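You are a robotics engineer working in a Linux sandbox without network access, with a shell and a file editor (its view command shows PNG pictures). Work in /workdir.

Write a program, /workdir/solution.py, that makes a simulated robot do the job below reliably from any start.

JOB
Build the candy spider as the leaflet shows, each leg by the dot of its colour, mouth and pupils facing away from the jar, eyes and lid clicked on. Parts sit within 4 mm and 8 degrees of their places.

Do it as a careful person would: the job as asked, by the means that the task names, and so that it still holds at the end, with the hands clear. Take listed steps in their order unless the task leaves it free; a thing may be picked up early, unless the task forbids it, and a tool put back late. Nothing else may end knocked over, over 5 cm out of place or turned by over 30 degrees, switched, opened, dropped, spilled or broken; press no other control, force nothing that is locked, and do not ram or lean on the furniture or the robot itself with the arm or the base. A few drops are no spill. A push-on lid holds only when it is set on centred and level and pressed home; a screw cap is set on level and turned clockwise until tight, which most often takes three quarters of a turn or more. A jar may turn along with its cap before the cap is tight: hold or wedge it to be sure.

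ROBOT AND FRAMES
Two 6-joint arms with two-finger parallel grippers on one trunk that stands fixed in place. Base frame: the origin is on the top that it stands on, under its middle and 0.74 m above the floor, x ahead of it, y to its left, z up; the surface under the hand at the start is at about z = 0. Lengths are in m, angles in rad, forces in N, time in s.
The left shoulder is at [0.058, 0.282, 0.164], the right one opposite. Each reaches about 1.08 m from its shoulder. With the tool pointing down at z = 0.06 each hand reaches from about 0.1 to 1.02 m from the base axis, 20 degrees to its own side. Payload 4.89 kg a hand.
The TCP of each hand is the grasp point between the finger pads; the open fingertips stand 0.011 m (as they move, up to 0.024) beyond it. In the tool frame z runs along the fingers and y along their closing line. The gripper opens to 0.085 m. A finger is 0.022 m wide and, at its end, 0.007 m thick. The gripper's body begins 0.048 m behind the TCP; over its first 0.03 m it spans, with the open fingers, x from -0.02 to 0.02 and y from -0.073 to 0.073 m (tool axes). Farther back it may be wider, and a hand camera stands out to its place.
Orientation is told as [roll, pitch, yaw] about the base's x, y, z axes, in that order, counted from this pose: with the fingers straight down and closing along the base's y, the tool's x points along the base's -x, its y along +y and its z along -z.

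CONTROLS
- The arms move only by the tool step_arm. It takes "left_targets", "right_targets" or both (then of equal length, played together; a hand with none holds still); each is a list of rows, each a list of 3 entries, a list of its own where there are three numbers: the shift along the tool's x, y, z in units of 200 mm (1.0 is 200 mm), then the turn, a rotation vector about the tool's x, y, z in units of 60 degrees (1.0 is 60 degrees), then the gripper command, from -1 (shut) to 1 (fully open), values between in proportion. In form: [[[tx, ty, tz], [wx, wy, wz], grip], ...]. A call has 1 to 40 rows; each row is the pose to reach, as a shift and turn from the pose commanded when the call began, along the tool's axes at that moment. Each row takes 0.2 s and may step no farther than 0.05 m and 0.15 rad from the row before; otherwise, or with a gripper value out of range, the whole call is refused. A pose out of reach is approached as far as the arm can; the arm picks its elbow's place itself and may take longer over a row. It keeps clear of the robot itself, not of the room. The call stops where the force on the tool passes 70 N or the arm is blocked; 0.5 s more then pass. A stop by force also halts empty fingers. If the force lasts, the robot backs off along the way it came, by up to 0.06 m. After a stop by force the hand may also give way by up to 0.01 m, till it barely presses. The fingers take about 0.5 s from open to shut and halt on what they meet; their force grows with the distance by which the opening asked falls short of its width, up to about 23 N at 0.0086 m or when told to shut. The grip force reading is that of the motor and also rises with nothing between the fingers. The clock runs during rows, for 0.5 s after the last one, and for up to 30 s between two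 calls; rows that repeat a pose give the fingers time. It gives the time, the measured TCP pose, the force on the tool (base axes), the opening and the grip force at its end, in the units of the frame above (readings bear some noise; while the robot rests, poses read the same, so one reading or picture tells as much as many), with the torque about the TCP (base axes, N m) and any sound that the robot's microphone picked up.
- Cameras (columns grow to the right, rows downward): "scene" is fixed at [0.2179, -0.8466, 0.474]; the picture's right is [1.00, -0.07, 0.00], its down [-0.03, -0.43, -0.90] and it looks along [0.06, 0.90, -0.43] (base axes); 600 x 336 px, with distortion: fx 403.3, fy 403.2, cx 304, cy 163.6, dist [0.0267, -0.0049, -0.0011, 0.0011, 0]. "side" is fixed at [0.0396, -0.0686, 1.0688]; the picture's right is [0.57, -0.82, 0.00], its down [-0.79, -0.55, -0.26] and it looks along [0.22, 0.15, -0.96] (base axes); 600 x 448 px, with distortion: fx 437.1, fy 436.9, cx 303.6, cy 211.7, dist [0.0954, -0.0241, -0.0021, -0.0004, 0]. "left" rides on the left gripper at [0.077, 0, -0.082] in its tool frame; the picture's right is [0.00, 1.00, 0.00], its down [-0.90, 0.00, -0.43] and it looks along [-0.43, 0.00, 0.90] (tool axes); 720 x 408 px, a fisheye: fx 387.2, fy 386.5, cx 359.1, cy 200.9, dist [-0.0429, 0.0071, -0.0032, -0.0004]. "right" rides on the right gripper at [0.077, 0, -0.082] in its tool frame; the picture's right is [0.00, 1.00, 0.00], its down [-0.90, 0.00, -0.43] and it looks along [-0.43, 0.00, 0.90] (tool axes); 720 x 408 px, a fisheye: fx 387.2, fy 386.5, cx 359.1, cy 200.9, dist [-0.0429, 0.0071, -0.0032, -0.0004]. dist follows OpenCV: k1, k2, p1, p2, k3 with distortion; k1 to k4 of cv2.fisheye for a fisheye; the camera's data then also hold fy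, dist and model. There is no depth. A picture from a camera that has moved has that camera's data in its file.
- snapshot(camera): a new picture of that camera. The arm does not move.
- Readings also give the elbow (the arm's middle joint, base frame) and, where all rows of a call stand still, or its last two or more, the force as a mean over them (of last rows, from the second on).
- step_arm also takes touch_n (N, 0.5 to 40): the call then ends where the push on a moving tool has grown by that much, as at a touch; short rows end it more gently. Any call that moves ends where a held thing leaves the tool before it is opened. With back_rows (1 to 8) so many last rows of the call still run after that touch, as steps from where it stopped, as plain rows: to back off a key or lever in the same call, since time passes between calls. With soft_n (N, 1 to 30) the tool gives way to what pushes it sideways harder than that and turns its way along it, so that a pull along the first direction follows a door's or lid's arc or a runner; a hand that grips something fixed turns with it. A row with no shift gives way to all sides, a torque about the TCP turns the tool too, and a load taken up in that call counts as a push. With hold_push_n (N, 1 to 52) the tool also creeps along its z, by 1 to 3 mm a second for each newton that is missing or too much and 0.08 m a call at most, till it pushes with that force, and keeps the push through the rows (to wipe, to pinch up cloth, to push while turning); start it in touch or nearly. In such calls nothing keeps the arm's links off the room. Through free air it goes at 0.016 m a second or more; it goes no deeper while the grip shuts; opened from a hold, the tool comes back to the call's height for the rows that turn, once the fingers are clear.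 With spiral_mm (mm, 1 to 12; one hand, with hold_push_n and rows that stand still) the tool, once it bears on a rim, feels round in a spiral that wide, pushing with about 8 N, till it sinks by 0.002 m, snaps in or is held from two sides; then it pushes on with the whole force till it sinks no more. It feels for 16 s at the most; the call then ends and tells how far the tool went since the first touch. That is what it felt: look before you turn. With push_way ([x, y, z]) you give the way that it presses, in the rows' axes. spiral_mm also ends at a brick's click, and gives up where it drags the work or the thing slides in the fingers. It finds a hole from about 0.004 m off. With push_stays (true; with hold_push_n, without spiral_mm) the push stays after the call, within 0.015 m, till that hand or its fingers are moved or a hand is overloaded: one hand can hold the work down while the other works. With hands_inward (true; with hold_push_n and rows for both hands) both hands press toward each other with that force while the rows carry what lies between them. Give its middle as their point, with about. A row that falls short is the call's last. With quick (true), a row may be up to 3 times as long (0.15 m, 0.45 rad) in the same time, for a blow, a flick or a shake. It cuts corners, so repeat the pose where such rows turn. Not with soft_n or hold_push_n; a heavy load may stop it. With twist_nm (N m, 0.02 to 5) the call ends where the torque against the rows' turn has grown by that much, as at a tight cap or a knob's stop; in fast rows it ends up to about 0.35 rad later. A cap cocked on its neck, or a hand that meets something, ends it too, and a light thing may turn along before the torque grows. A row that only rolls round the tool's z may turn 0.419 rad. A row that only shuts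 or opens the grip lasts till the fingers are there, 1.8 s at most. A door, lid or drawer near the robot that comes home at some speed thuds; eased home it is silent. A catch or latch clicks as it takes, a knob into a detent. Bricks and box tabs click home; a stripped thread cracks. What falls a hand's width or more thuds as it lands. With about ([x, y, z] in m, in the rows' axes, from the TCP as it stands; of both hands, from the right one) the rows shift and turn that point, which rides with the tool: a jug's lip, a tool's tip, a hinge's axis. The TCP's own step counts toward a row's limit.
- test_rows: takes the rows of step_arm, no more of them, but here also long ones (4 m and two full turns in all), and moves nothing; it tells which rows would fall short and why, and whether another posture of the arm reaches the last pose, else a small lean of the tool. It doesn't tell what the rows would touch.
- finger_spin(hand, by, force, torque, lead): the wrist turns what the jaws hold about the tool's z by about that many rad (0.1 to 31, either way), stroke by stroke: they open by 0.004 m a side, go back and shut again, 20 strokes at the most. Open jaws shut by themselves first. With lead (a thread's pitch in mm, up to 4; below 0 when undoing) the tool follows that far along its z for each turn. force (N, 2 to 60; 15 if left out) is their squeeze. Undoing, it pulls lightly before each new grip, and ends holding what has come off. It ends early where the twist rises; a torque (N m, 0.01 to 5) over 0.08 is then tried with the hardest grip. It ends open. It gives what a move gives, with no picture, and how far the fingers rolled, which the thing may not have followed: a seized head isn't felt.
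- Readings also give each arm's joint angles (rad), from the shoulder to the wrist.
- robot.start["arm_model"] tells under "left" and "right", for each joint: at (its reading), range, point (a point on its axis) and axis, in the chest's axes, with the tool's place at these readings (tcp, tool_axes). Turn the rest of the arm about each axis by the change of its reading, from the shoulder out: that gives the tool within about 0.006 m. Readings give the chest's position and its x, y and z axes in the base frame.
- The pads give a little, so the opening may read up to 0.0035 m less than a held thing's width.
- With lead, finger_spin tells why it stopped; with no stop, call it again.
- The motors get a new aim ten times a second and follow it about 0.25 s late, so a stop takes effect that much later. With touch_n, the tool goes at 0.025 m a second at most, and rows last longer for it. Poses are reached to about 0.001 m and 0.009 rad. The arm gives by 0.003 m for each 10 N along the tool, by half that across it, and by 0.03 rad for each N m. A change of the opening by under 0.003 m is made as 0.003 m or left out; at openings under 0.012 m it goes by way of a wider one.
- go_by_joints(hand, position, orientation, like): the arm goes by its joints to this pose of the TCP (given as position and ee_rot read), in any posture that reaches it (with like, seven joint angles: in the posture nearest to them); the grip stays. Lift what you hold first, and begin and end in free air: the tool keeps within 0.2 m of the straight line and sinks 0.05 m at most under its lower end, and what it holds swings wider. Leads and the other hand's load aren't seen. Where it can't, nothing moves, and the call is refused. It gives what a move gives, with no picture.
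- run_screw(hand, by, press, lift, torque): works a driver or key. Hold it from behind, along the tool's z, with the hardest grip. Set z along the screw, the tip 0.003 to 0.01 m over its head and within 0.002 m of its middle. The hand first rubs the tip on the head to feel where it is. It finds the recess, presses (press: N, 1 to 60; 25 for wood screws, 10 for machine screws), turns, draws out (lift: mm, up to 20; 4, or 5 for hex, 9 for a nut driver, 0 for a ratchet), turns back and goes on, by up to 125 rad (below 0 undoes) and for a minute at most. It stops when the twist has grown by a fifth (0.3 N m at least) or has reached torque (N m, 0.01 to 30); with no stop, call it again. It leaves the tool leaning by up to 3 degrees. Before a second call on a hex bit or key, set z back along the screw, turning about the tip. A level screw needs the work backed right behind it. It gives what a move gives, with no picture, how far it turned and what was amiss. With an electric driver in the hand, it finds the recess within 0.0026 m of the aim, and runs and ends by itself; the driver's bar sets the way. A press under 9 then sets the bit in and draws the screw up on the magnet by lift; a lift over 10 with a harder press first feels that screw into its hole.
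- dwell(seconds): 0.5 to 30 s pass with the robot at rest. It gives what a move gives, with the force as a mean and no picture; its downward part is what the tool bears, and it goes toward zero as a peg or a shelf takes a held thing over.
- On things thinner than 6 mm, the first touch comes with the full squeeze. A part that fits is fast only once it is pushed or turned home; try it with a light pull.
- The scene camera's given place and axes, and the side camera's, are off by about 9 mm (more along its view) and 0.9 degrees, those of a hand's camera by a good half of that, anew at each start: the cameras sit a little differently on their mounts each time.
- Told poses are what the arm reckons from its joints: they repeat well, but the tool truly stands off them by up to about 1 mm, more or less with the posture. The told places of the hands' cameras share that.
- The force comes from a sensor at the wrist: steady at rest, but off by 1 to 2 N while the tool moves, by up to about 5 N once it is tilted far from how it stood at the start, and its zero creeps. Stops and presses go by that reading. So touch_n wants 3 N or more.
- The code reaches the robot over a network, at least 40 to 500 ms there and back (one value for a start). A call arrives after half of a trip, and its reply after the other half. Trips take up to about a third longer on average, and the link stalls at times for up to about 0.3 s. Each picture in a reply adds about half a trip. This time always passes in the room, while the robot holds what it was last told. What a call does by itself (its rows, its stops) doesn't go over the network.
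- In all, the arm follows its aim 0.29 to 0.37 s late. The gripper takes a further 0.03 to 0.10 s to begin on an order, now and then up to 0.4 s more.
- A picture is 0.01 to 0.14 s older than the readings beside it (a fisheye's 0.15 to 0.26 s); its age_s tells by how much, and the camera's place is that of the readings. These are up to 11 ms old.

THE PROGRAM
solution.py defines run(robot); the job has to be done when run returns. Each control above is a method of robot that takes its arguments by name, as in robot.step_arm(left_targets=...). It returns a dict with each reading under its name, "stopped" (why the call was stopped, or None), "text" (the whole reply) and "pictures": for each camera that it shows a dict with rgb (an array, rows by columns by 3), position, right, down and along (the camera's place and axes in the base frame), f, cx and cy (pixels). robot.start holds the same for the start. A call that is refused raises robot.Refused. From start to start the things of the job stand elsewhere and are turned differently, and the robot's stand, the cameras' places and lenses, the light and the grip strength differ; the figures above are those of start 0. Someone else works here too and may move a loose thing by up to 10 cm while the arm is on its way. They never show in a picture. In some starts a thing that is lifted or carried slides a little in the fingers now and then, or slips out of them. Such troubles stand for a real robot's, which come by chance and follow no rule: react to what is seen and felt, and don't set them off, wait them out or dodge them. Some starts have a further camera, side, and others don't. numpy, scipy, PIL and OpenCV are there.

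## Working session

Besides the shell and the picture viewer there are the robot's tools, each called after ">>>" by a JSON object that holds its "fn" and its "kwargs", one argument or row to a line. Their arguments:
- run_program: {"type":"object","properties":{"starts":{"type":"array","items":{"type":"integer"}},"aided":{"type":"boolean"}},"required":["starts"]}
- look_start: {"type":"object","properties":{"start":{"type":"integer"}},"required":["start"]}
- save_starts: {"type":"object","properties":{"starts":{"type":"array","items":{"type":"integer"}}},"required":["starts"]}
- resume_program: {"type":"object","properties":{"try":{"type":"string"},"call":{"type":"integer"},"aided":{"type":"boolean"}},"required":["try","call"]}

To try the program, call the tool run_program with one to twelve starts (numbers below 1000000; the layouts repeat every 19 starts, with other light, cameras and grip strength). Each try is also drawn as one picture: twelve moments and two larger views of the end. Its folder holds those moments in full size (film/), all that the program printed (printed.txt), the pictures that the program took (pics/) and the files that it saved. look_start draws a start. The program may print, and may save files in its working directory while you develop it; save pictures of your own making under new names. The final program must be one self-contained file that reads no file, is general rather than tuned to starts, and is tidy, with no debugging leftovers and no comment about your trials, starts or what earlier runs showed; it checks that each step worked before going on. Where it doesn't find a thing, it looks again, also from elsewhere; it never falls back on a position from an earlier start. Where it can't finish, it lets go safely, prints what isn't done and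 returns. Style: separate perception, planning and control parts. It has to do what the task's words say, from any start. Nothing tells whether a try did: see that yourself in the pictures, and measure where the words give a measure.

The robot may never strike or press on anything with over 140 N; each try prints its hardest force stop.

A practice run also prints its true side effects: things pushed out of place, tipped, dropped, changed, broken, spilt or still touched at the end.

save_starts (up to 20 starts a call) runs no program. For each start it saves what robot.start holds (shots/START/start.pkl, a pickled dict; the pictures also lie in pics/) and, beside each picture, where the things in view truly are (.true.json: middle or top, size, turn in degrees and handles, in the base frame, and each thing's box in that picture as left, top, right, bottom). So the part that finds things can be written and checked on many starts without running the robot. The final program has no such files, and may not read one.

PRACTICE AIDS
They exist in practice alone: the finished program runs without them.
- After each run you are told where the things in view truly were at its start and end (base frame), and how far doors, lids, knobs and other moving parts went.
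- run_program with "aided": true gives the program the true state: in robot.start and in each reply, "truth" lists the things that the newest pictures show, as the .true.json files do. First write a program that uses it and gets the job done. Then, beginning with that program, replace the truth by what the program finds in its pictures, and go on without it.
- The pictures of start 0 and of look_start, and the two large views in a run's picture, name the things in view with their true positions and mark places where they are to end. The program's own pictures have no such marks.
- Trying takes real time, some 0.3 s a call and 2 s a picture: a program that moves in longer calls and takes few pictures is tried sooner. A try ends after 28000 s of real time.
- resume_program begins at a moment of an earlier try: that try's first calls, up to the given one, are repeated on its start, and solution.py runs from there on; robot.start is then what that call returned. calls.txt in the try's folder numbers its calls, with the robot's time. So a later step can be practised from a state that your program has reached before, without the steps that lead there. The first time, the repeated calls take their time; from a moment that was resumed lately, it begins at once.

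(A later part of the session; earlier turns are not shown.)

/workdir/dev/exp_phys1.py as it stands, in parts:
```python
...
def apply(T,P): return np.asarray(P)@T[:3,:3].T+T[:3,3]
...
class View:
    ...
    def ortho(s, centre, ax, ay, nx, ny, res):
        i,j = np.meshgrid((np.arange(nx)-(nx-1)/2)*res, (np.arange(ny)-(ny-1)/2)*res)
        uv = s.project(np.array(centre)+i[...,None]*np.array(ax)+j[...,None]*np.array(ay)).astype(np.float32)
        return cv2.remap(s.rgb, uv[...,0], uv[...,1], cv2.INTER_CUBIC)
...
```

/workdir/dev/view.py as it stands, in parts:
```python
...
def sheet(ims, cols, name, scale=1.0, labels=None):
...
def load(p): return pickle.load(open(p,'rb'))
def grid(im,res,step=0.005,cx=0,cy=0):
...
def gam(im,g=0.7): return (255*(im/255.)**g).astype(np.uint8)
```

```bash
cd /workdir; sed -e "s/('spider body', /B(/; s/('spider head', /H(/; s/('googly eye', /E(/g; s/the force on the tool changed.*got//" runs/011_start2/printed.txt | cut -c1-215 | sed -n '6,48p'
```

```text
TRUTH [B([0.31, -0.108, 0.017], -93.0, 0), H([0.232, -0.104, 0.046], -92.0, 0), E([0.352, 0.208, 0.017], -130.0, 0), E([0.482, 0.159, 0.017], 65.0, 0)]
left t=169.5 [0.3528 0.208  0.0353] [0.005, 0.0, -2.264] F [ 0.6  0.7 -0.3] M [-0.1   0.07 -0.01] w 0.0221 28.0   
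TRUTH [B([0.31, -0.108, 0.017], -93.0, 0), H([0.232, -0.104, 0.046], -92.0, 0), E([0.353, 0.208, 0.017], -130.0, 0), E([0.482, 0.159, 0.017], 65.0, 0)]
left t=170.8 [0.3525 0.2082 0.0656] [0.005, 0.0, -2.264] F [-0.1  0.6 -0.9] M [-0.09 -0.02 -0.01] w 0.0221 27.6   
left t=172.1 [0.3524 0.2082 0.1949] [0.005, 0.0, -2.264] F [-0.1  0.2 -0.3] M [-0.03 -0.01  0.  ] w 0.0221 28.0   
left t=174.4 [ 0.2288 -0.0917  0.2004] [0.0, 0.002, -1.571] F [ 0.7  1.1 -0.8] M [-0.18  0.1   0.01] w 0.0221 28.1   
left t=175.5 [ 0.2304 -0.092   0.1188] [0.0, 0.0, -1.571] F [-0.1  0.3  0.3] M [-0.04 -0.03  0.01] w 0.0221 27.7   
TRUTH [B([0.31, -0.108, 0.017], -93.0, 0), H([0.232, -0.104, 0.046], -92.0, 0), E([0.231, -0.092, 0.1], -91.0, 0), E([0.482, 0.159, 0.017], 65.0, 0)]
left t=177.4 [ 0.2297 -0.0908  0.1026] [0.0, 0.0, -1.571] F [-0.2  0.9  0.9] M [-0.09  0.02  0.02] w 0.0221 27.9 stopped in row 5 (left hand):   {'touch_n': 4}
TRUTH [B([0.31, -0.108, 0.017], -93.0, 0), H([0.232, -0.104, 0.046], -92.0, 0), E([0.23, -0.092, 0.084], -91.0, 0), E([0.482, 0.159, 0.017], 65.0, 0)]
left t=179.2 [ 0.2298 -0.0908  0.1025] [0.0, 0.0, -1.571] F [-0.5  1.7  5.5] M [-0.05  0.05  0.01] w 0.0221 27.8   {'hold_push_n': 6}
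TRUTH [B([0.31, -0.108, 0.017], -93.0, 0), H([0.232, -0.104, 0.046], -92.0, 0), E([0.23, -0.092, 0.084], -91.0, 0), E([0.482, 0.159, 0.017], 65.0, 0)]
left t=181.0 [ 0.2298 -0.0909  0.1024] [0.0, 0.0, -1.571] F [-1.1  3.  10. ] M [-0.04  0.07  0.01] w 0.0221 27.7   {'hold_push_n': 10}
TRUTH [B([0.31, -0.108, 0.017], -93.0, 0), H([0.232, -0.104, 0.046], -92.0, 0), E([0.23, -0.092, 0.084], -91.0, 0), E([0.482, 0.159, 0.017], 65.0, 0)]
left t=182.8 [ 0.23   -0.0913  0.1018] [0.002, 0.0, -1.571] F [-1.6  3.9 12.6] M [-0.06  0.05  0.01] w 0.0221 27.9   {'hold_push_n': 14}
TRUTH [B([0.31, -0.108, 0.017], -93.0, 0), H([0.232, -0.104, 0.046], -92.0, 0), E([0.23, -0.092, 0.084], -91.0, 1), E([0.482, 0.159, 0.017], 65.0, 0)]
left t=184.5 [ 0.2294 -0.0915  0.0995] [0.003, 0.0, -1.571] F [-1.1  5.  15. ] M [-0.03 -0.07  0.  ] w 0.0221 27.3  ['heard: snap'] {'hold_push_n': 18}
TRUTH [B([0.31, -0.108, 0.017], -93.0, 0), H([0.232, -0.104, 0.046], -92.0, 0), E([0.23, -0.092, 0.083], -91.0, 2), E([0.482, 0.159, 0.017], 65.0, 0)]
left t=185.9 [ 0.2296 -0.0916  0.0996] [0.002, 0.0, -1.572] F [-1.4  3.9 10.7] M [-0.07  0.04 -0.01] w 0.0221 27.6   {'touch_n': 5}
TRUTH [B([0.31, -0.108, 0.017], -93.0, 0), H([0.232, -0.105, 0.046], -93.0, 0), E([0.23, -0.092, 0.083], -91.0, 2), E([0.482, 0.159, 0.017], 65.0, 0)]
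left t=187.9 [ 0.2298 -0.0918  0.0998] [0.002, -0.002, -1.571] F [-0.3  0.4  0.2] M [-0.05 -0.05  0.01] w 0.0348 0.1   
left t=189.2 [ 0.2297 -0.0909  0.1954] [0.002, -0.002, -1.571] F [-0.3  1.1 -1. ] M [-0.16 -0.05  0.01] w 0.0348 0.0   
   SHORT [ 0.2298 -0.0918  0.1998]
TRUTH [B([0.31, -0.108, 0.017], -93.0, 0), H([0.232, -0.104, 0.046], -92.0, 0), E([0.23, -0.091, 0.083], -91.0, 0), E([0.482, 0.159, 0.017], 65.0, 0)]
left t=192.4 [0.482  0.1593 0.1991] [-0.002, 0.008, -0.002] F [ 0.5  0.3 -0.5] M [-0.02  0.06  0.01] w 0.0348 0.0   
left t=194.8 [0.4824 0.1589 0.1991] [-0.003, -0.002, 1.136] F [0.  0.5 0.2] M [-0.07 -0.02  0.01] w 0.0348 0.0   
left t=195.9 [0.4824 0.1589 0.1991] [-0.003, -0.002, 1.136] F [0.1 0.5 0. ] M [-0.08  0.    0.02] w 0.0396 0.1   
left t=197.2 [0.4819 0.1594 0.0664] [-0.002, -0.002, 1.136] F [0.4 0.5 0.6] M [-0.09  0.04  0.01] w 0.0396 0.2   
left t=198.7 [0.4816 0.1592 0.0357] [-0.003, -0.002, 1.136] F [0.3 0.6 0.2] M [-0.08  0.03  0.  ] w 0.0396 0.1   
TRUTH [B([0.31, -0.108, 0.017], -93.0, 0), H([0.232, -0.104, 0.046], -92.0, 0), E([0.23, -0.091, 0.083], -91.0, 0), E([0.482, 0.159, 0.017], 65.0, 0)]
left t=200.1 [0.4816 0.1592 0.0358] [-0.003, -0.002, 1.136] F [0.1 0.6 0.4] M [-0.08  0.01  0.  ] w 0.0221 27.9   
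TRUTH [B([0.31, -0.108, 0.017], -93.0, 0), H([0.232, -0.104, 0.046], -92.0, 0), E([0.23, -0.091, 0.083], -91.0, 0), E([0.482, 0.159, 0.017], 65.0, 1)]
left t=201.6 [0.4821 0.159  0.0654] [0.003, 0.0, 1.136] F [-0.2  1.  -0.9] M [-0.15 -0.04 -0.01] w 0.0221 28.3   
left t=202.9 [0.4817 0.1593 0.1961] [0.002, 0.0, 1.136] F [-0.2 -0.1 -0.6] M [ 0.03 -0.03 -0.01] w 0.0221 27.6   
left t=207.6 [ 0.2287 -0.1173  0.1992] [0.004, 0.0, -1.571] F [ 0.1  1.  -0.1] M [-0.13  0.03  0.  ] w 0.0221 27.8   
left t=208.7 [ 0.2302 -0.1177  0.1184] [-0.002, -0.004, -1.578] F [-0.1 -0.1  0.1] M [0.   0.01 0.02] w 0.0221 27.5   
TRUTH [B([0.31, -0.108, 0.017], -93.0, 0), H([0.232, -0.104, 0.046], -92.0, 0), E([0.23, -0.091, 0.083], -91.0, 0), E([0.23, -0.117, 0.099], -90.0, 1)]
left t=210.6 [ 0.2296 -0.1177  0.1036] [-0.003, -0.003, -1.569] F [-0.1  0.5  1.2] M [-0.08  0.07  0.01] w 0.0221 28.1 stopped in row 5 (left hand):   {'touch_n': 4}
TRUTH [B([0.31, -0.108, 0.017], -93.0, 0), H([0.233, -0.105, 0.047], -92.0, 1), E([0.231, -0.092, 0.084], -91.0, 1), E([0.23, -0.118, 0.085], -90.0, 1)]
left t=212.4 [ 0.2294 -0.1176  0.1031] [-0.005, 0.0, -1.569] F [-1.7  0.4  6.7] M [-0.2   0.09  0.02] w 0.0221 27.5   {'hold_push_n': 6}
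TRUTH [B([0.31, -0.108, 0.017], -93.0, 0), H([0.232, -0.104, 0.046], -92.0, 0), E([0.23, -0.092, 0.083], -91.0, 0), E([0.229, -0.117, 0.084], -90.0, 1)]
left t=214.1 [ 0.2296 -0.1182  0.1027] [-0.003, -0.002, -1.569] F [-1.7  0.4 10.9] M [-0.14  0.11  0.02] w 0.0221 28.1   {'hold_push_n': 10}
TRUTH [B([0.31, -0.108, 0.017], -93.0, 0), H([0.232, -0.105, 0.046], -92.0, 1), E([0.23, -0.092, 0.083], -91.0, 1), E([0.23, -0.118, 0.084], -90.0, 1)]
```

```bash
cd /workdir; sed -e "s/('spider body', /B(/; s/('spider head', /H(/; s/('googly eye', /E(/g; s/the force on the tool changed.*got//" runs/011_start2/printed.txt | cut -c1-215 | sed -n '49,58p'; cat > /tmp/a.py <<'EOF'
import sys; sys.path.insert(0,'dev')
from view import *; from core import *
L=load('runs/011_start2/log.pkl'); A=load('runs/007_start1/log.pkl'); B=load('runs/006_start1/log.pkl')
sel=[e for e in L if e['tag'] in('done',)]+[e for e in L if e['tag'] in('pre','hover')][:2]+[A[i] for i in (1,3,4,5,8,10,11,13,26,28,30,32)]+[B[i] for i in (38,40,42)]
sheet([e['pic']['rgb'][:,150:570] for e in sel],5,'a',0.9,[e['tag'] for e in sel])
EOF
python /tmp/a.py
```

```text
left t=215.9 [ 0.2301 -0.1187  0.1017] [-0.002, -0.002, -1.569] F [-2.   0.  14.4] M [-0.09  0.12  0.01] w 0.0221 27.7   {'hold_push_n': 14}
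TRUTH [B([0.31, -0.108, 0.017], -93.0, 0), H([0.233, -0.105, 0.047], -91.0, 2), E([0.23, -0.093, 0.084], -90.0, 2), E([0.23, -0.119, 0.084], -90.0, 2)]
left t=217.7 [ 0.23   -0.1188  0.0993] [-0.002, -0.002, -1.569] F [-2.1 -0.6 15.7] M [-0.02  0.1   0.01] w 0.0221 27.5   {'hold_push_n': 18}
TRUTH [B([0.31, -0.108, 0.017], -93.0, 0), H([0.233, -0.105, 0.047], -91.0, 2), E([0.23, -0.093, 0.084], -90.0, 2), E([0.23, -0.119, 0.084], -90.0, 2)]
left t=219.6 [ 0.2299 -0.1191  0.0933] [-0.002, -0.002, -1.569] F [-2.4 -0.1 16.2] M [-0.06  0.11  0.01] w 0.0216 27.8  ['heard: snap'] {'hold_push_n': 22}
TRUTH [B([0.311, -0.108, 0.017], -93.0, 0), H([0.233, -0.105, 0.047], -91.0, 2), E([0.231, -0.094, 0.084], -90.0, 2), E([0.23, -0.119, 0.083], -89.0, 2)]
left t=220.7 [ 0.2298 -0.1184  0.093 ] [-0.002, 0.0, -1.569] F [-2.  -0.4 12.1] M [0.   0.11 0.01] w 0.0216 27.7   {'touch_n': 5}
TRUTH [B([0.311, -0.108, 0.017], -93.0, 0), H([0.233, -0.105, 0.047], -91.0, 2), E([0.23, -0.093, 0.084], -90.0, 2), E([0.23, -0.119, 0.083], -89.0, 2)]
left t=222.5 [ 0.2298 -0.1183  0.0931] [-0.003, 0.0, -1.569] F [0.4 0.1 0.2] M [-0.03  0.07  0.02] w 0.0355 0.0   
left t=223.8 [ 0.2291 -0.1172  0.1891] [-0.002, -0.002, -1.569] F [ 0.1  0.  -1.2] M [-0.01  0.01  0.  ] w 0.0355 0.2   
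```

View /workdir/v/a.png

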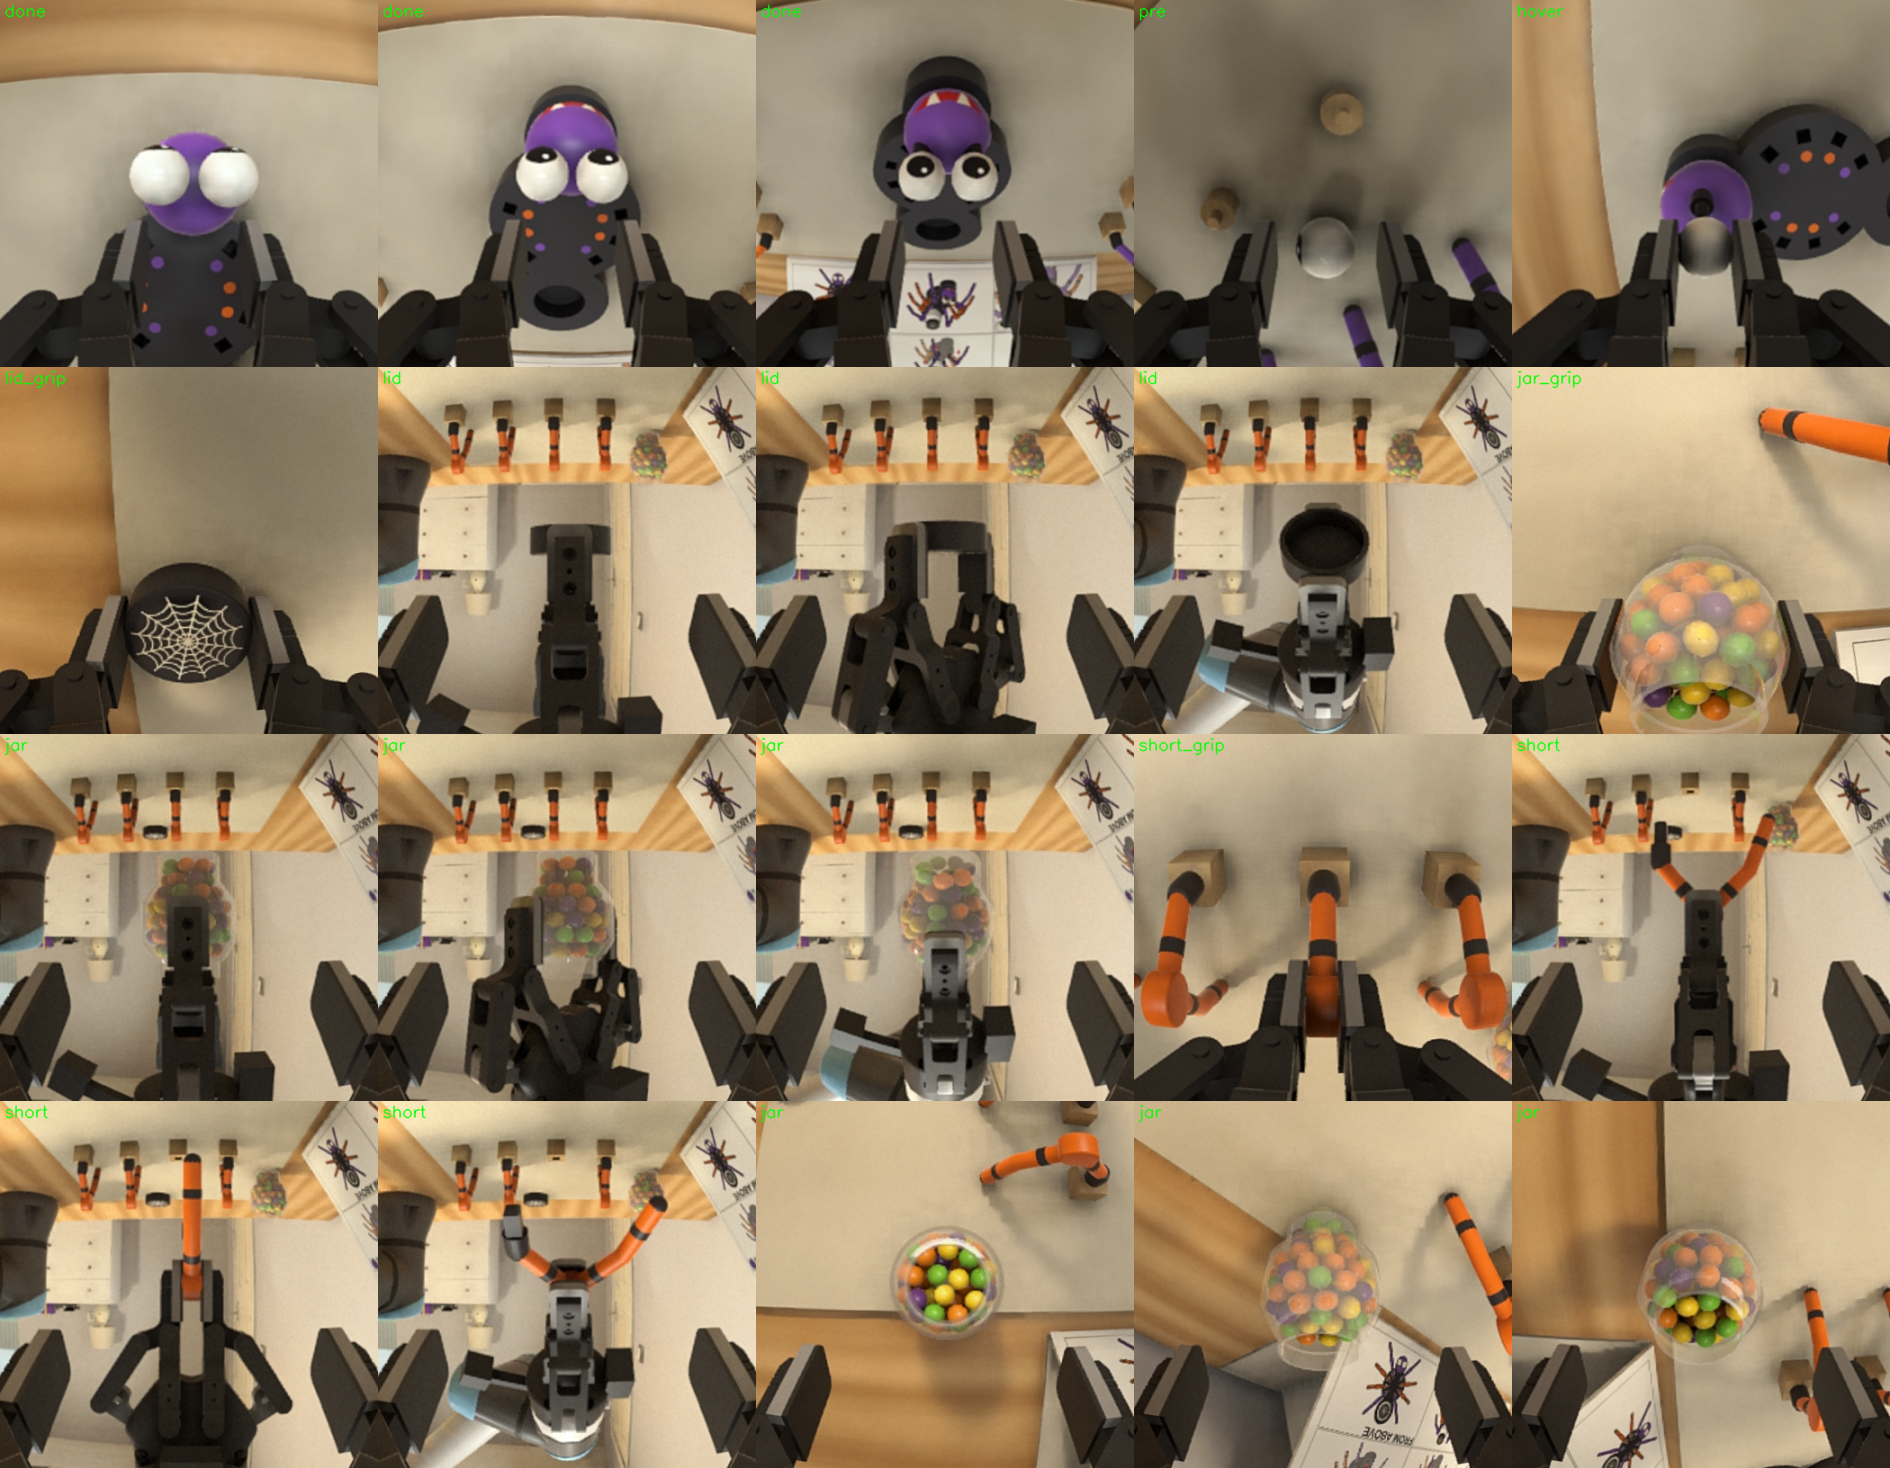

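```bash
cd /workdir; cat > /tmp/a.py <<'EOF'
import sys; sys.path.insert(0,'dev')
from view import *; from core import *
L=load('runs/007_start1/log.pkl')
def V(e): return View(e['pic'],e['tool'],e['mount'],e['width'],e['side'])
ims=[]
for i,k in ((28,(0.0278,0.0465)),(37,(0.037,0.0596))):
    e=L[i]; v=V(e); g=L[i-2]['tool']; print(g[:3,3])
    o=apply(e['other'],[ -(0)+ (abs(g[1,3]+0.01)-0.184),0,g[2,3]-0.026]); 
    ax=-e['other'][:3,0]; ay=e['other'][:3,2]
    ims.append(grid(gam(v.ortho(o+ax*0.042-ay*0.022,ax,ay,900,800,0.000125),0.8),0.000125,cx=0.042,cy=0.022))
sheet(ims,2,'a')
ims=[]
e=L[10]; v=V(e); ims.append(grid(v.ortho(e['other'][:3,3]-[0,0,0.049-0.038],X,-Z,560,700,0.000125),0.000125,cy=0.038))
e=L[11]; v=V(e); ims.append(grid(v.ortho(e['other'][:3,3]-[0,0,0.049-0.038],X,-Z,560,700,0.000125),0.000125,cy=0.038))
L=load('runs/010_start2/log.pkl'); v=V(L[19]); ims.append(grid(v.ortho([0.324-0.02+0.02,-0.11+0.335,0.02],X,-Y,700,700,0.0003),0.0003,0.01,cx=0.02,cy=0.335))
sheet(ims,3,'b')
EOF
python /tmp/a.py
```

```text
[ 0.3838 -0.2216  0.0834]
[0.3847 0.2048 0.0964]
```

View /workdir/v/a.png

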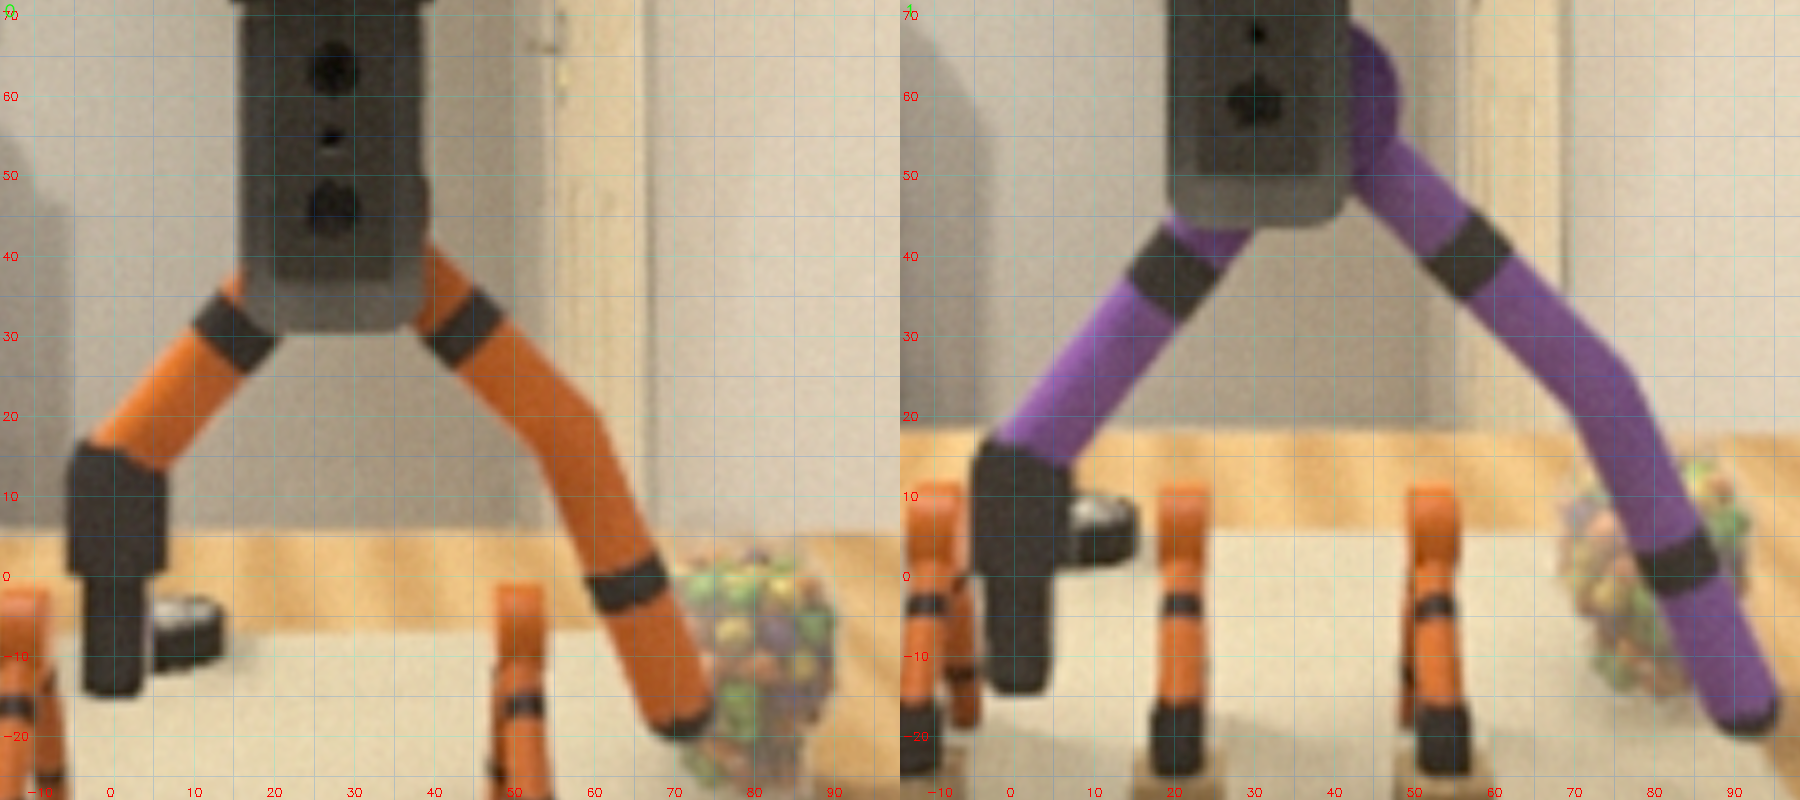

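View /workdir/v/b.png

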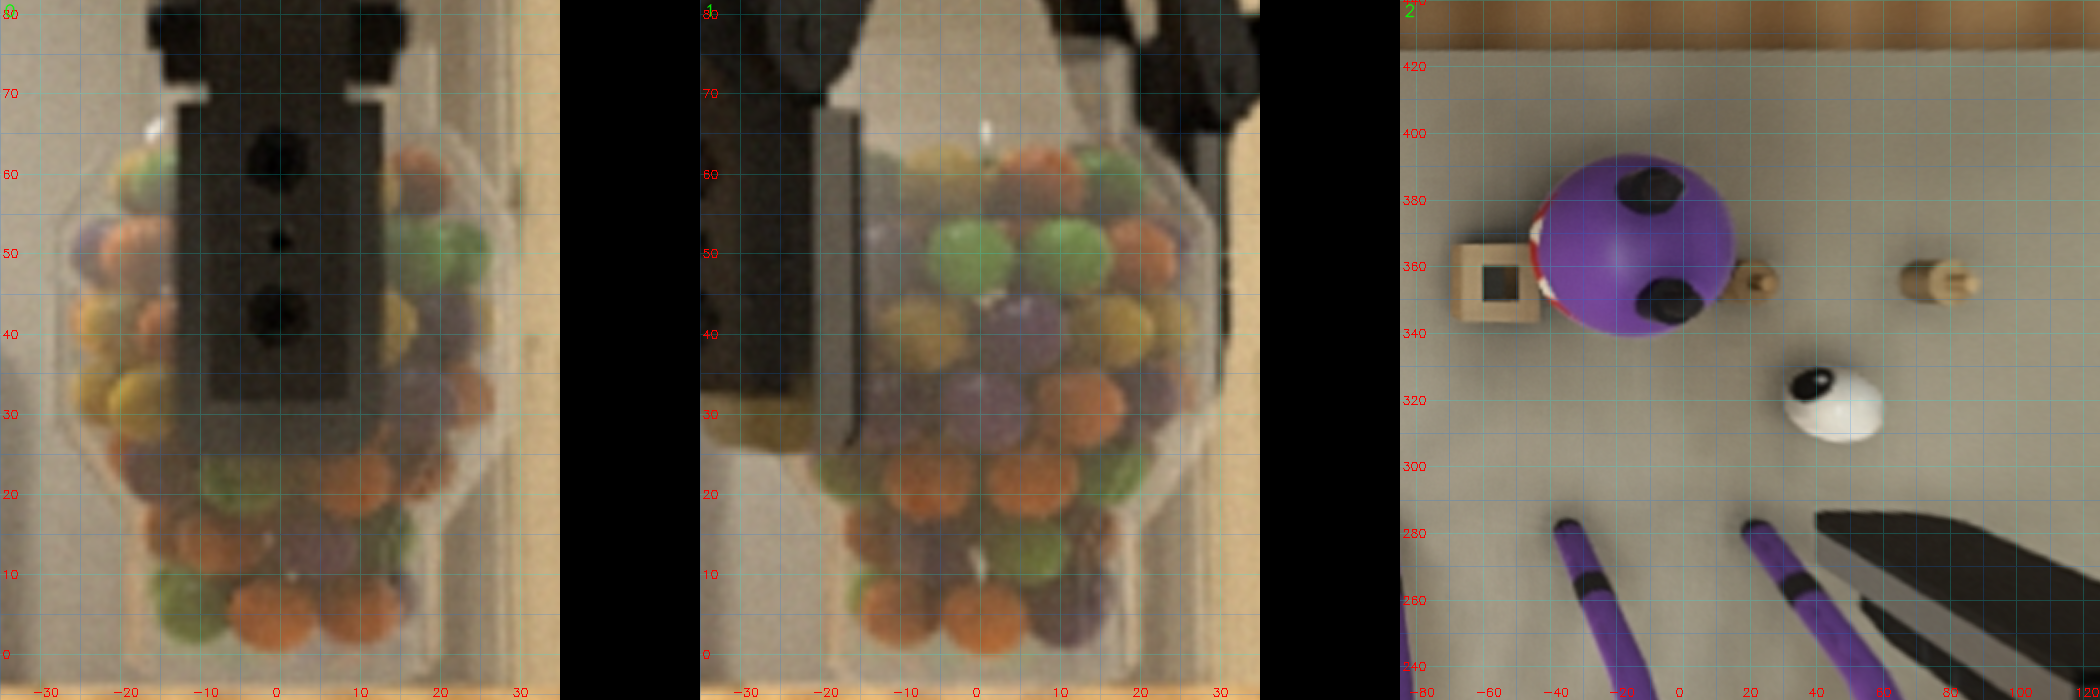

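```bash
mkdir -p /workdir/src; cd /workdir/src
cat > 1_geometry.py <<'EOF'
"""Build the candy spider: jar, lid, short legs, long legs, head and eyes, in the leaflet's order.

Perception fits solid models of the parts to the hand cameras' pictures. Planning chooses views,
grips and paths that keep clear of the scene and of the robot. Control moves the hands and fits
each part by touch, and the job checks each step before the next.
"""
import functools
import itertools
from dataclasses import dataclass, field

import cv2
import numpy as np
from scipy.optimize import least_squares
from scipy.spatial import ConvexHull, cKDTree
from scipy.spatial.transform import Rotation

# ----------------------------------------------------------------------------------------------
# Geometry: poses are 4 x 4 matrices, in m and rad
# ----------------------------------------------------------------------------------------------

MM = 0.001
X, Y, Z = np.eye(3)
DOWN = np.diag([-1.0, 1.0, -1.0])


def norm(v):
    return np.linalg.norm(v, axis=-1)


def unit(v):
    return v / (norm(v)[..., None] + 1e-12)


def rot(vector):
    return Rotation.from_rotvec(vector).as_matrix()


def rotvec(matrix):
    return Rotation.from_matrix(matrix).as_rotvec()


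def pose(axes=None, place=(0, 0, 0)):
    result = np.eye(4)
    result[:3, 3] = place
    if axes is not None:
        result[:3, :3] = axes
    return result


def inv(frame):
    return pose(frame[:3, :3].T, -frame[:3, :3].T @ frame[:3, 3])


def apply(frame, points):
    return np.asarray(points) @ frame[:3, :3].T + frame[:3, 3]


def shifted(frame, by):
    return pose(frame[:3, :3], frame[:3, 3] + by)


def twist(values):
    return pose(rot(values[3:6]), values[:3])


def gap(a, b):
    """Distance and angle between two poses."""
    return norm(a[:3, 3] - b[:3, 3]), norm(rotvec(a[:3, :3].T @ b[:3, :3]))


def swing(a, b):
    """Rotation vector of the least turn from direction a to direction b."""
    axis = np.cross(a, b)
    return unit(axis) * np.arctan2(norm(axis), a @ b)


def heading(azimuth, tilt=np.pi / 2):
    """Direction that leans from the vertical by tilt, toward azimuth."""
    return np.array([np.cos(azimuth) * np.sin(tilt), np.sin(azimuth) * np.sin(tilt), np.cos(tilt)])


def tilt_of(frame):
    return np.arccos(np.clip(frame[2, 2], -1, 1))


def levelled(frame):
    """The upright pose nearest to frame."""
    return pose(rot(swing(frame[:3, 2], Z)) @ frame[:3, :3], frame[:3, 3])


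def circle(count):
    return np.arange(count) * 2 * np.pi / count


def spread_directions(count):
    heights = 1 - (2 * np.arange(count) + 1) / count
    return heading(np.arange(count) * np.pi * (3 - np.sqrt(5)), np.arccos(heights)).T


EOF
cat > 2_models.py <<'EOF'
# ----------------------------------------------------------------------------------------------
# Models of the kit and the gripper: convex pieces of one colour each, drawn in mm
# ----------------------------------------------------------------------------------------------

DARK, PURPLE, ORANGE, WHITE, RED, CANDY, GLASS, OTHER = range(8)
SIGHTS = spread_directions(120)
BOARD_TOP = 0.006
BODY_TOP = 0.028


def lathe(profile, at=(0, 0, 0), axis=Z, sides=24):
    """Corners of a solid of revolution, from (radius, height) pairs."""
    points = np.array([r * heading(a) + h * Z for r, h in profile for a in circle(sides)])
    return points @ rot(swing(Z, unit(np.asarray(axis, float)))).T + at


def rod(a, b, radius):
    return lathe([(radius, 0), (radius, norm(b - a))], a, b - a, 12)


def ball(at, radius):
    return spread_directions(30) * radius * 1.03 + at


def box(low, high):
    return np.array(list(itertools.product(*zip(low, high))), float)


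class Model:
    """A solid made of convex pieces, given as (corners, colour)."""

    def __init__(self, pieces):
        self.hulls = [ConvexHull(corners * MM) for corners, _ in pieces]
        self.corners = [hull.points[hull.vertices] for hull in self.hulls]
        self.colours = np.array([colour for _, colour in pieces])
        planes = [np.unique(hull.equations.round(6), axis=0) for hull in self.hulls]
        self.planes = np.vstack(planes)
        self.starts = np.cumsum([0] + [len(p) for p in planes[:-1]])
        self.outline = np.vstack(self.corners)
        self.middle = (self.outline.min(0) + self.outline.max(0)) / 2
        self.radius = norm(self.outline - self.middle).max()

    def depths(self, origin, rays):
        """How far each ray runs to each opaque piece (inf where it misses)."""
        slope = rays @ self.planes[:, :3].T + 1e-12
        reach = -(origin @ self.planes[:, :3].T + self.planes[:, 3]) / slope
        enter = np.maximum.reduceat(np.where(slope < 0, reach, -np.inf), self.starts, axis=1)
        leave = np.minimum.reduceat(np.where(slope > 0, reach, np.inf), self.starts, axis=1)
        return np.where((enter < leave) & (leave > 0) & (self.colours != GLASS), enter, np.inf)

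    def scatter(self, index, count):
        """Points spread evenly over one piece, with their normals."""
        hull, random = self.hulls[index], np.random.default_rng(index)
        faces = hull.points[hull.simplices]
        areas = np.cumsum(norm(np.cross(faces[:, 1] - faces[:, 0], faces[:, 2] - faces[:, 0])))
        chosen = np.searchsorted(areas, (np.arange(count) + 0.5) / count * areas[-1])
        mix = random.dirichlet(np.ones(3), count)
        return np.einsum('ij,ijk->ik', mix, faces[chosen]), hull.equations[chosen, :3]

    @functools.cached_property
    def skin(self):
        """Surface points, close enough together to stand for the solid in clearance checks."""
        points = [self.scatter(i, int(hull.area / (4 * MM) ** 2) + 1)[0] for i, hull in enumerate(self.hulls)]
        points = np.vstack(points + self.corners)
        return points[np.unique((points / (3 * MM)).round(), axis=0, return_index=True)[1]]

    @functools.cached_property
    def tree(self):
        return cKDTree(self.skin)

    @functools.cached_property
    def spots(self):
        """Sample points, their colours, and the area that each shows toward each of SIGHTS."""
        points, colours, shown = [], [], []
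        for i in np.flatnonzero(self.colours != GLASS):
            count = int(np.clip(self.hulls[i].area / (7 * MM) ** 2, 14, 90))
            spots, normals = self.scatter(i, count)
            facing = np.maximum(SIGHTS @ normals.T, 0) * self.hulls[i].area / count
            for row, sight in zip(facing, SIGHTS):
                row *= np.isinf(self.depths(spots + 0.05 * MM * normals, np.tile(sight, (count, 1))).min(1))
            keep = facing.any(0)
            points.append(spots[keep])
            colours += [self.colours[i]] * keep.sum()
            shown.append(facing[:, keep])
        return np.vstack(points), np.array(colours), np.hstack(shown)


@dataclass(eq=False)
class Grip:
    """A way to hold a part: the point between the pads, the closing line, the way the fingers point."""
    point: np.ndarray
    closing: np.ndarray
    pointing: np.ndarray
    width: float
    depth: float
    cost: float = 0.0

    def tool(self):
        """The tool's pose in the part's frame."""
        axes = np.column_stack([np.cross(self.closing, self.pointing), self.closing, self.pointing])
        return pose(axes, self.point - self.pointing * (fingertip(self.width) - self.depth))


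@dataclass(eq=False)
class Kind:
    """A sort of part. Its z is up and its x to the front (or outward) as it sits in the spider."""
    name: str
    model: Model
    grips: list = field(default_factory=list)
    round: bool = False
    stands: bool = True
    stroke: float = 0.0
    clicks: bool = False


def fingertip(opening):
    """How far the fingertips stand beyond the TCP."""
    return np.interp(opening, [0.022, 0.04, 0.06, 0.085], [0.024, 0.0225, 0.019, 0.011])


@functools.lru_cache(None)
def gripper_boxes(opening_mm):
    """Low and high corners of boxes that hold the gripper, in the tool frame."""
    tip, half = fingertip(opening_mm * MM) / MM, opening_mm / 2
    boxes = [[(-20, -43, -100), (20, 43, -48)], [(-38, -38, -160), (38, 38, -100)],
             [(-55, -20, -120), (-30, 20, -83)], [(63, -15, -115), (100, 15, -86)]]
    for x, near, far, back, front in ((11, half, half + 7.5, 40, 4), (8, half, half + 7.5, 40, 0),
                                      (8, half, half + 13.5, 40, 6), (16, half - 2, half + 34, 65, 40),
                                      (18, 0, max(half + 34, 66), 105, 62)):
        boxes += [[(-x, near, tip - back), (x, far, tip - front)], [(-x, -far, tip - back), (x, -near, tip - front)]]
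    return np.array(boxes) * MM


@functools.lru_cache(None)
def gripper_model(opening_mm):
    return Model([(box(low / MM, high / MM), OTHER) for low, high in gripper_boxes(opening_mm)])


def grips_about(point, closing, best, width, depths, pitches, cost=0.0):
    """Grips along one closing line, with the fingers pointing along best or pitched away from it."""
    return [Grip(np.array(point) * MM, closing, rot(closing * pitch) @ best, width * MM, depth * MM,
                 cost + abs(pitch) + 0.15 * rank)
            for pitch in pitches for rank, depth in enumerate(depths)]


def waist_grips(height, width, depths):
    """Grips across the waist of a round part, from every side."""
    return [grip for azimuth in circle(24) for grip in grips_about(
        (0, 0, height), heading(azimuth), -Z, width, depths, np.radians(np.arange(-165, 181, 15)))]


def make_leg(name, colour, knee, bend, foot):
    joints = [np.array([u, 0.0, z]) for u, z in ((0, 12), knee, bend, foot)]
    pieces = [(box((-3.7, -3.7, -15), (3.7, 3.7, 0)), DARK),
              (lathe([(6.2, 0), (6.2, 12), (5.2, 15.2), (2.5, 17.5)], sides=16), DARK),
              (lathe([(11, -6), (11, 6)], joints[1], Y), colour), (ball(joints[3], 4.6), DARK)]
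    grips = []
    for side in (Y, -Y):
        grips += grips_about(joints[1], side, -Z, 12, [13], np.radians([0, -15, 15, -30, 30]), 0.1 * (side[1] > 0))
    for a, b in zip(joints, joints[1:]):
        pieces += [(rod(a, a + 0.48 * (b - a), 4.7), colour), (rod(a + 0.62 * (b - a), b, 4.7), colour),
                   (rod(a + 0.48 * (b - a), a + 0.62 * (b - a), 4.9), DARK)]
    for a, b, share in ((*joints[2:], 0.6), (*joints[1:3], 0.7), (*joints[:2], 0.35)):
        across = np.cross(unit(b - a), Y)
        for closing, pointing in itertools.product((across, -across), (Y, -Y)):
            grips += grips_about(a + share * (b - a), closing, pointing, 9.6, [4], np.radians([0, -15, 15]), 2.0)
    return Kind(name, Model(pieces), grips, stands=False, stroke=0.015)


def make_head():
    pieces = [(lathe([(12, 0), (20.5, 8), (24, 17), (24, 25.5), (19.5, 35.5), (10, 41.5)], sides=32), PURPLE),
              (box((-4.8, -4.8, -15), (4.8, 4.8, 0)), DARK)]
    for side in (-1, 1):
        pieces += [(lathe([(5.3, 34), (5.3, 44.5)], (3, 12.5 * side, 0), sides=16), DARK),
                   (lathe([(2.8, 44.5), (2.8, 52), (2, 53)], (3, 12.5 * side, 0), sides=12), DARK)]
    for azimuth, height in ((0, 18), (-0.6, 21.5), (0.6, 21.5)):
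        pieces.append((lathe([(2.8, 23.5), (2.8, 24.3)], Z * height, heading(azimuth), 8), RED))
    return Kind('head', Model(pieces), waist_grips(21, 48, [13, 8]), stroke=0.015)


def make_eye():
    pieces = [(lathe([(5, 0), (8.8, 3.2), (11, 7.5), (11, 14.5), (8.8, 18.8), (4.8, 21.2), (0, 22)]), WHITE),
              (lathe([(5.8, 9.6), (4, 10.9), (0, 11.5)], Z * 11, X, 16), DARK),
              (lathe([(3.9, -0.1), (3.9, 1)], sides=16), DARK)]
    return Kind('eye', Model(pieces), waist_grips(11, 22, [6.5, 3]), stroke=0.008, clicks=True)


def make_jar():
    pieces = [(lathe([(19.5, 0), (19.5, 76)]), GLASS), (lathe([(19.5, 19.5), (29, 32), (29, 56), (19.5, 68)]), GLASS),
              (lathe([(15, 3.5), (17, 7), (17, 21)]), CANDY),
              (lathe([(17, 19), (26, 32), (26, 54), (20.5, 63), (16, 65)]), CANDY)]
    return Kind('jar', Model(pieces), waist_grips(44, 58, [12, 7]), round=True, stroke=0.016)


def make_lid():
    pieces = [(lathe([(23, 0), (23, 15)], sides=32), DARK), (lathe([(2.5, 14), (2.5, 15.1)], sides=12), WHITE)]
    return Kind('lid', Model(pieces), waist_grips(8, 46, [5]), round=True, stroke=0.009, clicks=True)


LEG_PLACES = [(np.radians(angle), ORANGE if abs(abs(angle) - 90) < 30 else PURPLE)
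              for angle in (-73, -107, 73, 107, 39, -39, 141, -141)]


def make_body():
    pieces = [(lathe([(radius, -22), (radius, 0)], (x, 0, 0), sides=48), DARK)
              for x, radius in ((0, 51), (78.5, 40), (-62.5, 26.5))]
    pieces += [(lathe([(3.5, -1), (3.5, 0.1)], 25.5 * heading(azimuth), sides=16), colour)
               for azimuth, colour in LEG_PLACES]
    return Kind('body', Model(pieces))


def make_fixtures():
    """The stands and the leaflet, about the middle of the leg stands on the table's top."""
    stands = [box((x - 10, y - 10, 6), (x + 10, y + 10, 26)) for x in (-90, -30, 30, 90) for y in (-184, 184)]
    stands += [box((-68, 343, 6), (-44, 367, 26))]
    stands += [lathe([(6.5, 6), (6.5, 22), (3, 30)], (x, 355, 0), sides=12) for x in (17, 72)]
    leaflet = np.array([(x, y, z) for x, z in ((190, 0), (384, 268), (400, 0)) for y in (-260, 290)], float)
    return [Model([(corners, OTHER)]) for corners in stands], Model([(leaflet, OTHER)])


BODY, JAR, LID, HEAD, EYE = make_body(), make_jar(), make_lid(), make_head(), make_eye()
LEGS = {ORANGE: make_leg('orange leg', ORANGE, (28, 46.5), (57, 18), (70.5, -16)),
        PURPLE: make_leg('purple leg', PURPLE, (37, 59.6), (73.5, 23), (90.8, -15.8))}
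STANDS, LEAFLET = make_fixtures()


EOF
cd /workdir; cat > /tmp/a.py <<'EOF'
import pickle,numpy as np
t=pickle.load(open('runs/008_start1/tests.pkl','rb')); print(type(t),len(t)); print(t[0] if isinstance(t,list) else list(t.items())[:1])
EOF
python /tmp/a.py; grep -n "tests" runs/008_start1/solution.py | head; python - <<'EOF'
import pickle,json
s=pickle.load(open('/workdir/shots/1/start.pkl','rb'))
print(s.keys()); print(s['pictures']['left'].keys())
EOF
```

```text
<class 'list'> 240
{'side': 'left', 'Ts': [array([[-0.51319854, -0.85826992,  0.        ,  0.36332921],
       [-0.85826992,  0.51319854,  0.        ,  0.24003454],
       [ 0.        ,  0.        , -1.        ,  0.27153894],
       [ 0.        ,  0.        ,  0.        ,  1.        ]]), array([[ 0.47325452, -0.88092574,  0.        ,  0.32665841],
       [-0.88092574, -0.47325452,  0.        ,  0.23076908],
       [ 0.        ,  0.        , -1.        ,  0.09327788],
       [ 0.        ,  0.        ,  0.        ,  1.        ]]), array([[ 0.47325452, -0.88092574,  0.        ,  0.20433006],
       [-0.88092574, -0.47325452,  0.        ,  0.31757791],
       [ 0.        ,  0.        , -1.        ,  0.04327788],
       [ 0.        ,  0.        ,  0.        ,  1.        ]])], 'text': "left hand would fall short: row 3 (row 3: the arm would meet the robot's body; short by 0.047 m and 0.0 rad; no clear posture reaches the last pose from here; it does with the tool turned by [0.07, 0.244, 0.0] rad about the base axes)", 'L': array([[-0.9999935 , -0.00198196, -0.00301194,  0.4       ],
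       [-0.00199999,  0.99998004,  0.00599395,  0.2493    ],
       [ 0.003     ,  0.00599994, -0.9999775 ,  0.2998    ],
       [ 0.        ,  0.        ,  0.        ,  1.        ]]), 'R': array([[-9.99979500e-01, -3.99998933e-03,  4.99993917e-03,
         3.50400000e-01],
       [-3.99993933e-03,  9.99992000e-01,  1.99998633e-05,
        -3.49300000e-01],
       [-4.99997917e-03,  0.00000000e+00, -9.99987500e-01,
         3.49500000e-01],
       [ 0.00000000e+00,  0.00000000e+00,  0.00000000e+00,
         1.00000000e+00]]), 'qL': array([ 0.108, -0.319,  0.   ,  1.955,  1.632,  1.576,  0.11 ]), 'qR': array([-0.229, -0.548,  0.   ,  1.955,  1.412,  1.569, -0.232]), 'w': 0.065}
136:    rng=np.random.default_rng(0); tests=[]
145:            tests.append(dict(side=h.side,Ts=Ts,text=t,L=L.T,R=R.T,qL=L.q,qR=R.q,w=h.opening))
150:    pickle.dump(tests,open('tests.pkl','wb'))
dict_keys(['stopped', 'text', 'time', 'left_position', 'left_ee_rot', 'left_ft_force', 'left_torque', 'left_grip_width', 'left_gripper_force', 'left_joint angles', 'left_elbow', 'right_position', 'right_ee_rot', 'right_ft_force', 'right_torque', 'right_grip_width', 'right_gripper_force', 'right_joint angles', 'right_elbow', 'chest position', 'chest axes', 'pictures', 'arm_model'])
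dict_keys(['position', 'right', 'down', 'along', 'f', 'cx', 'cy', 'fy', 'dist', 'model', 'age_s', 'rgb'])
```

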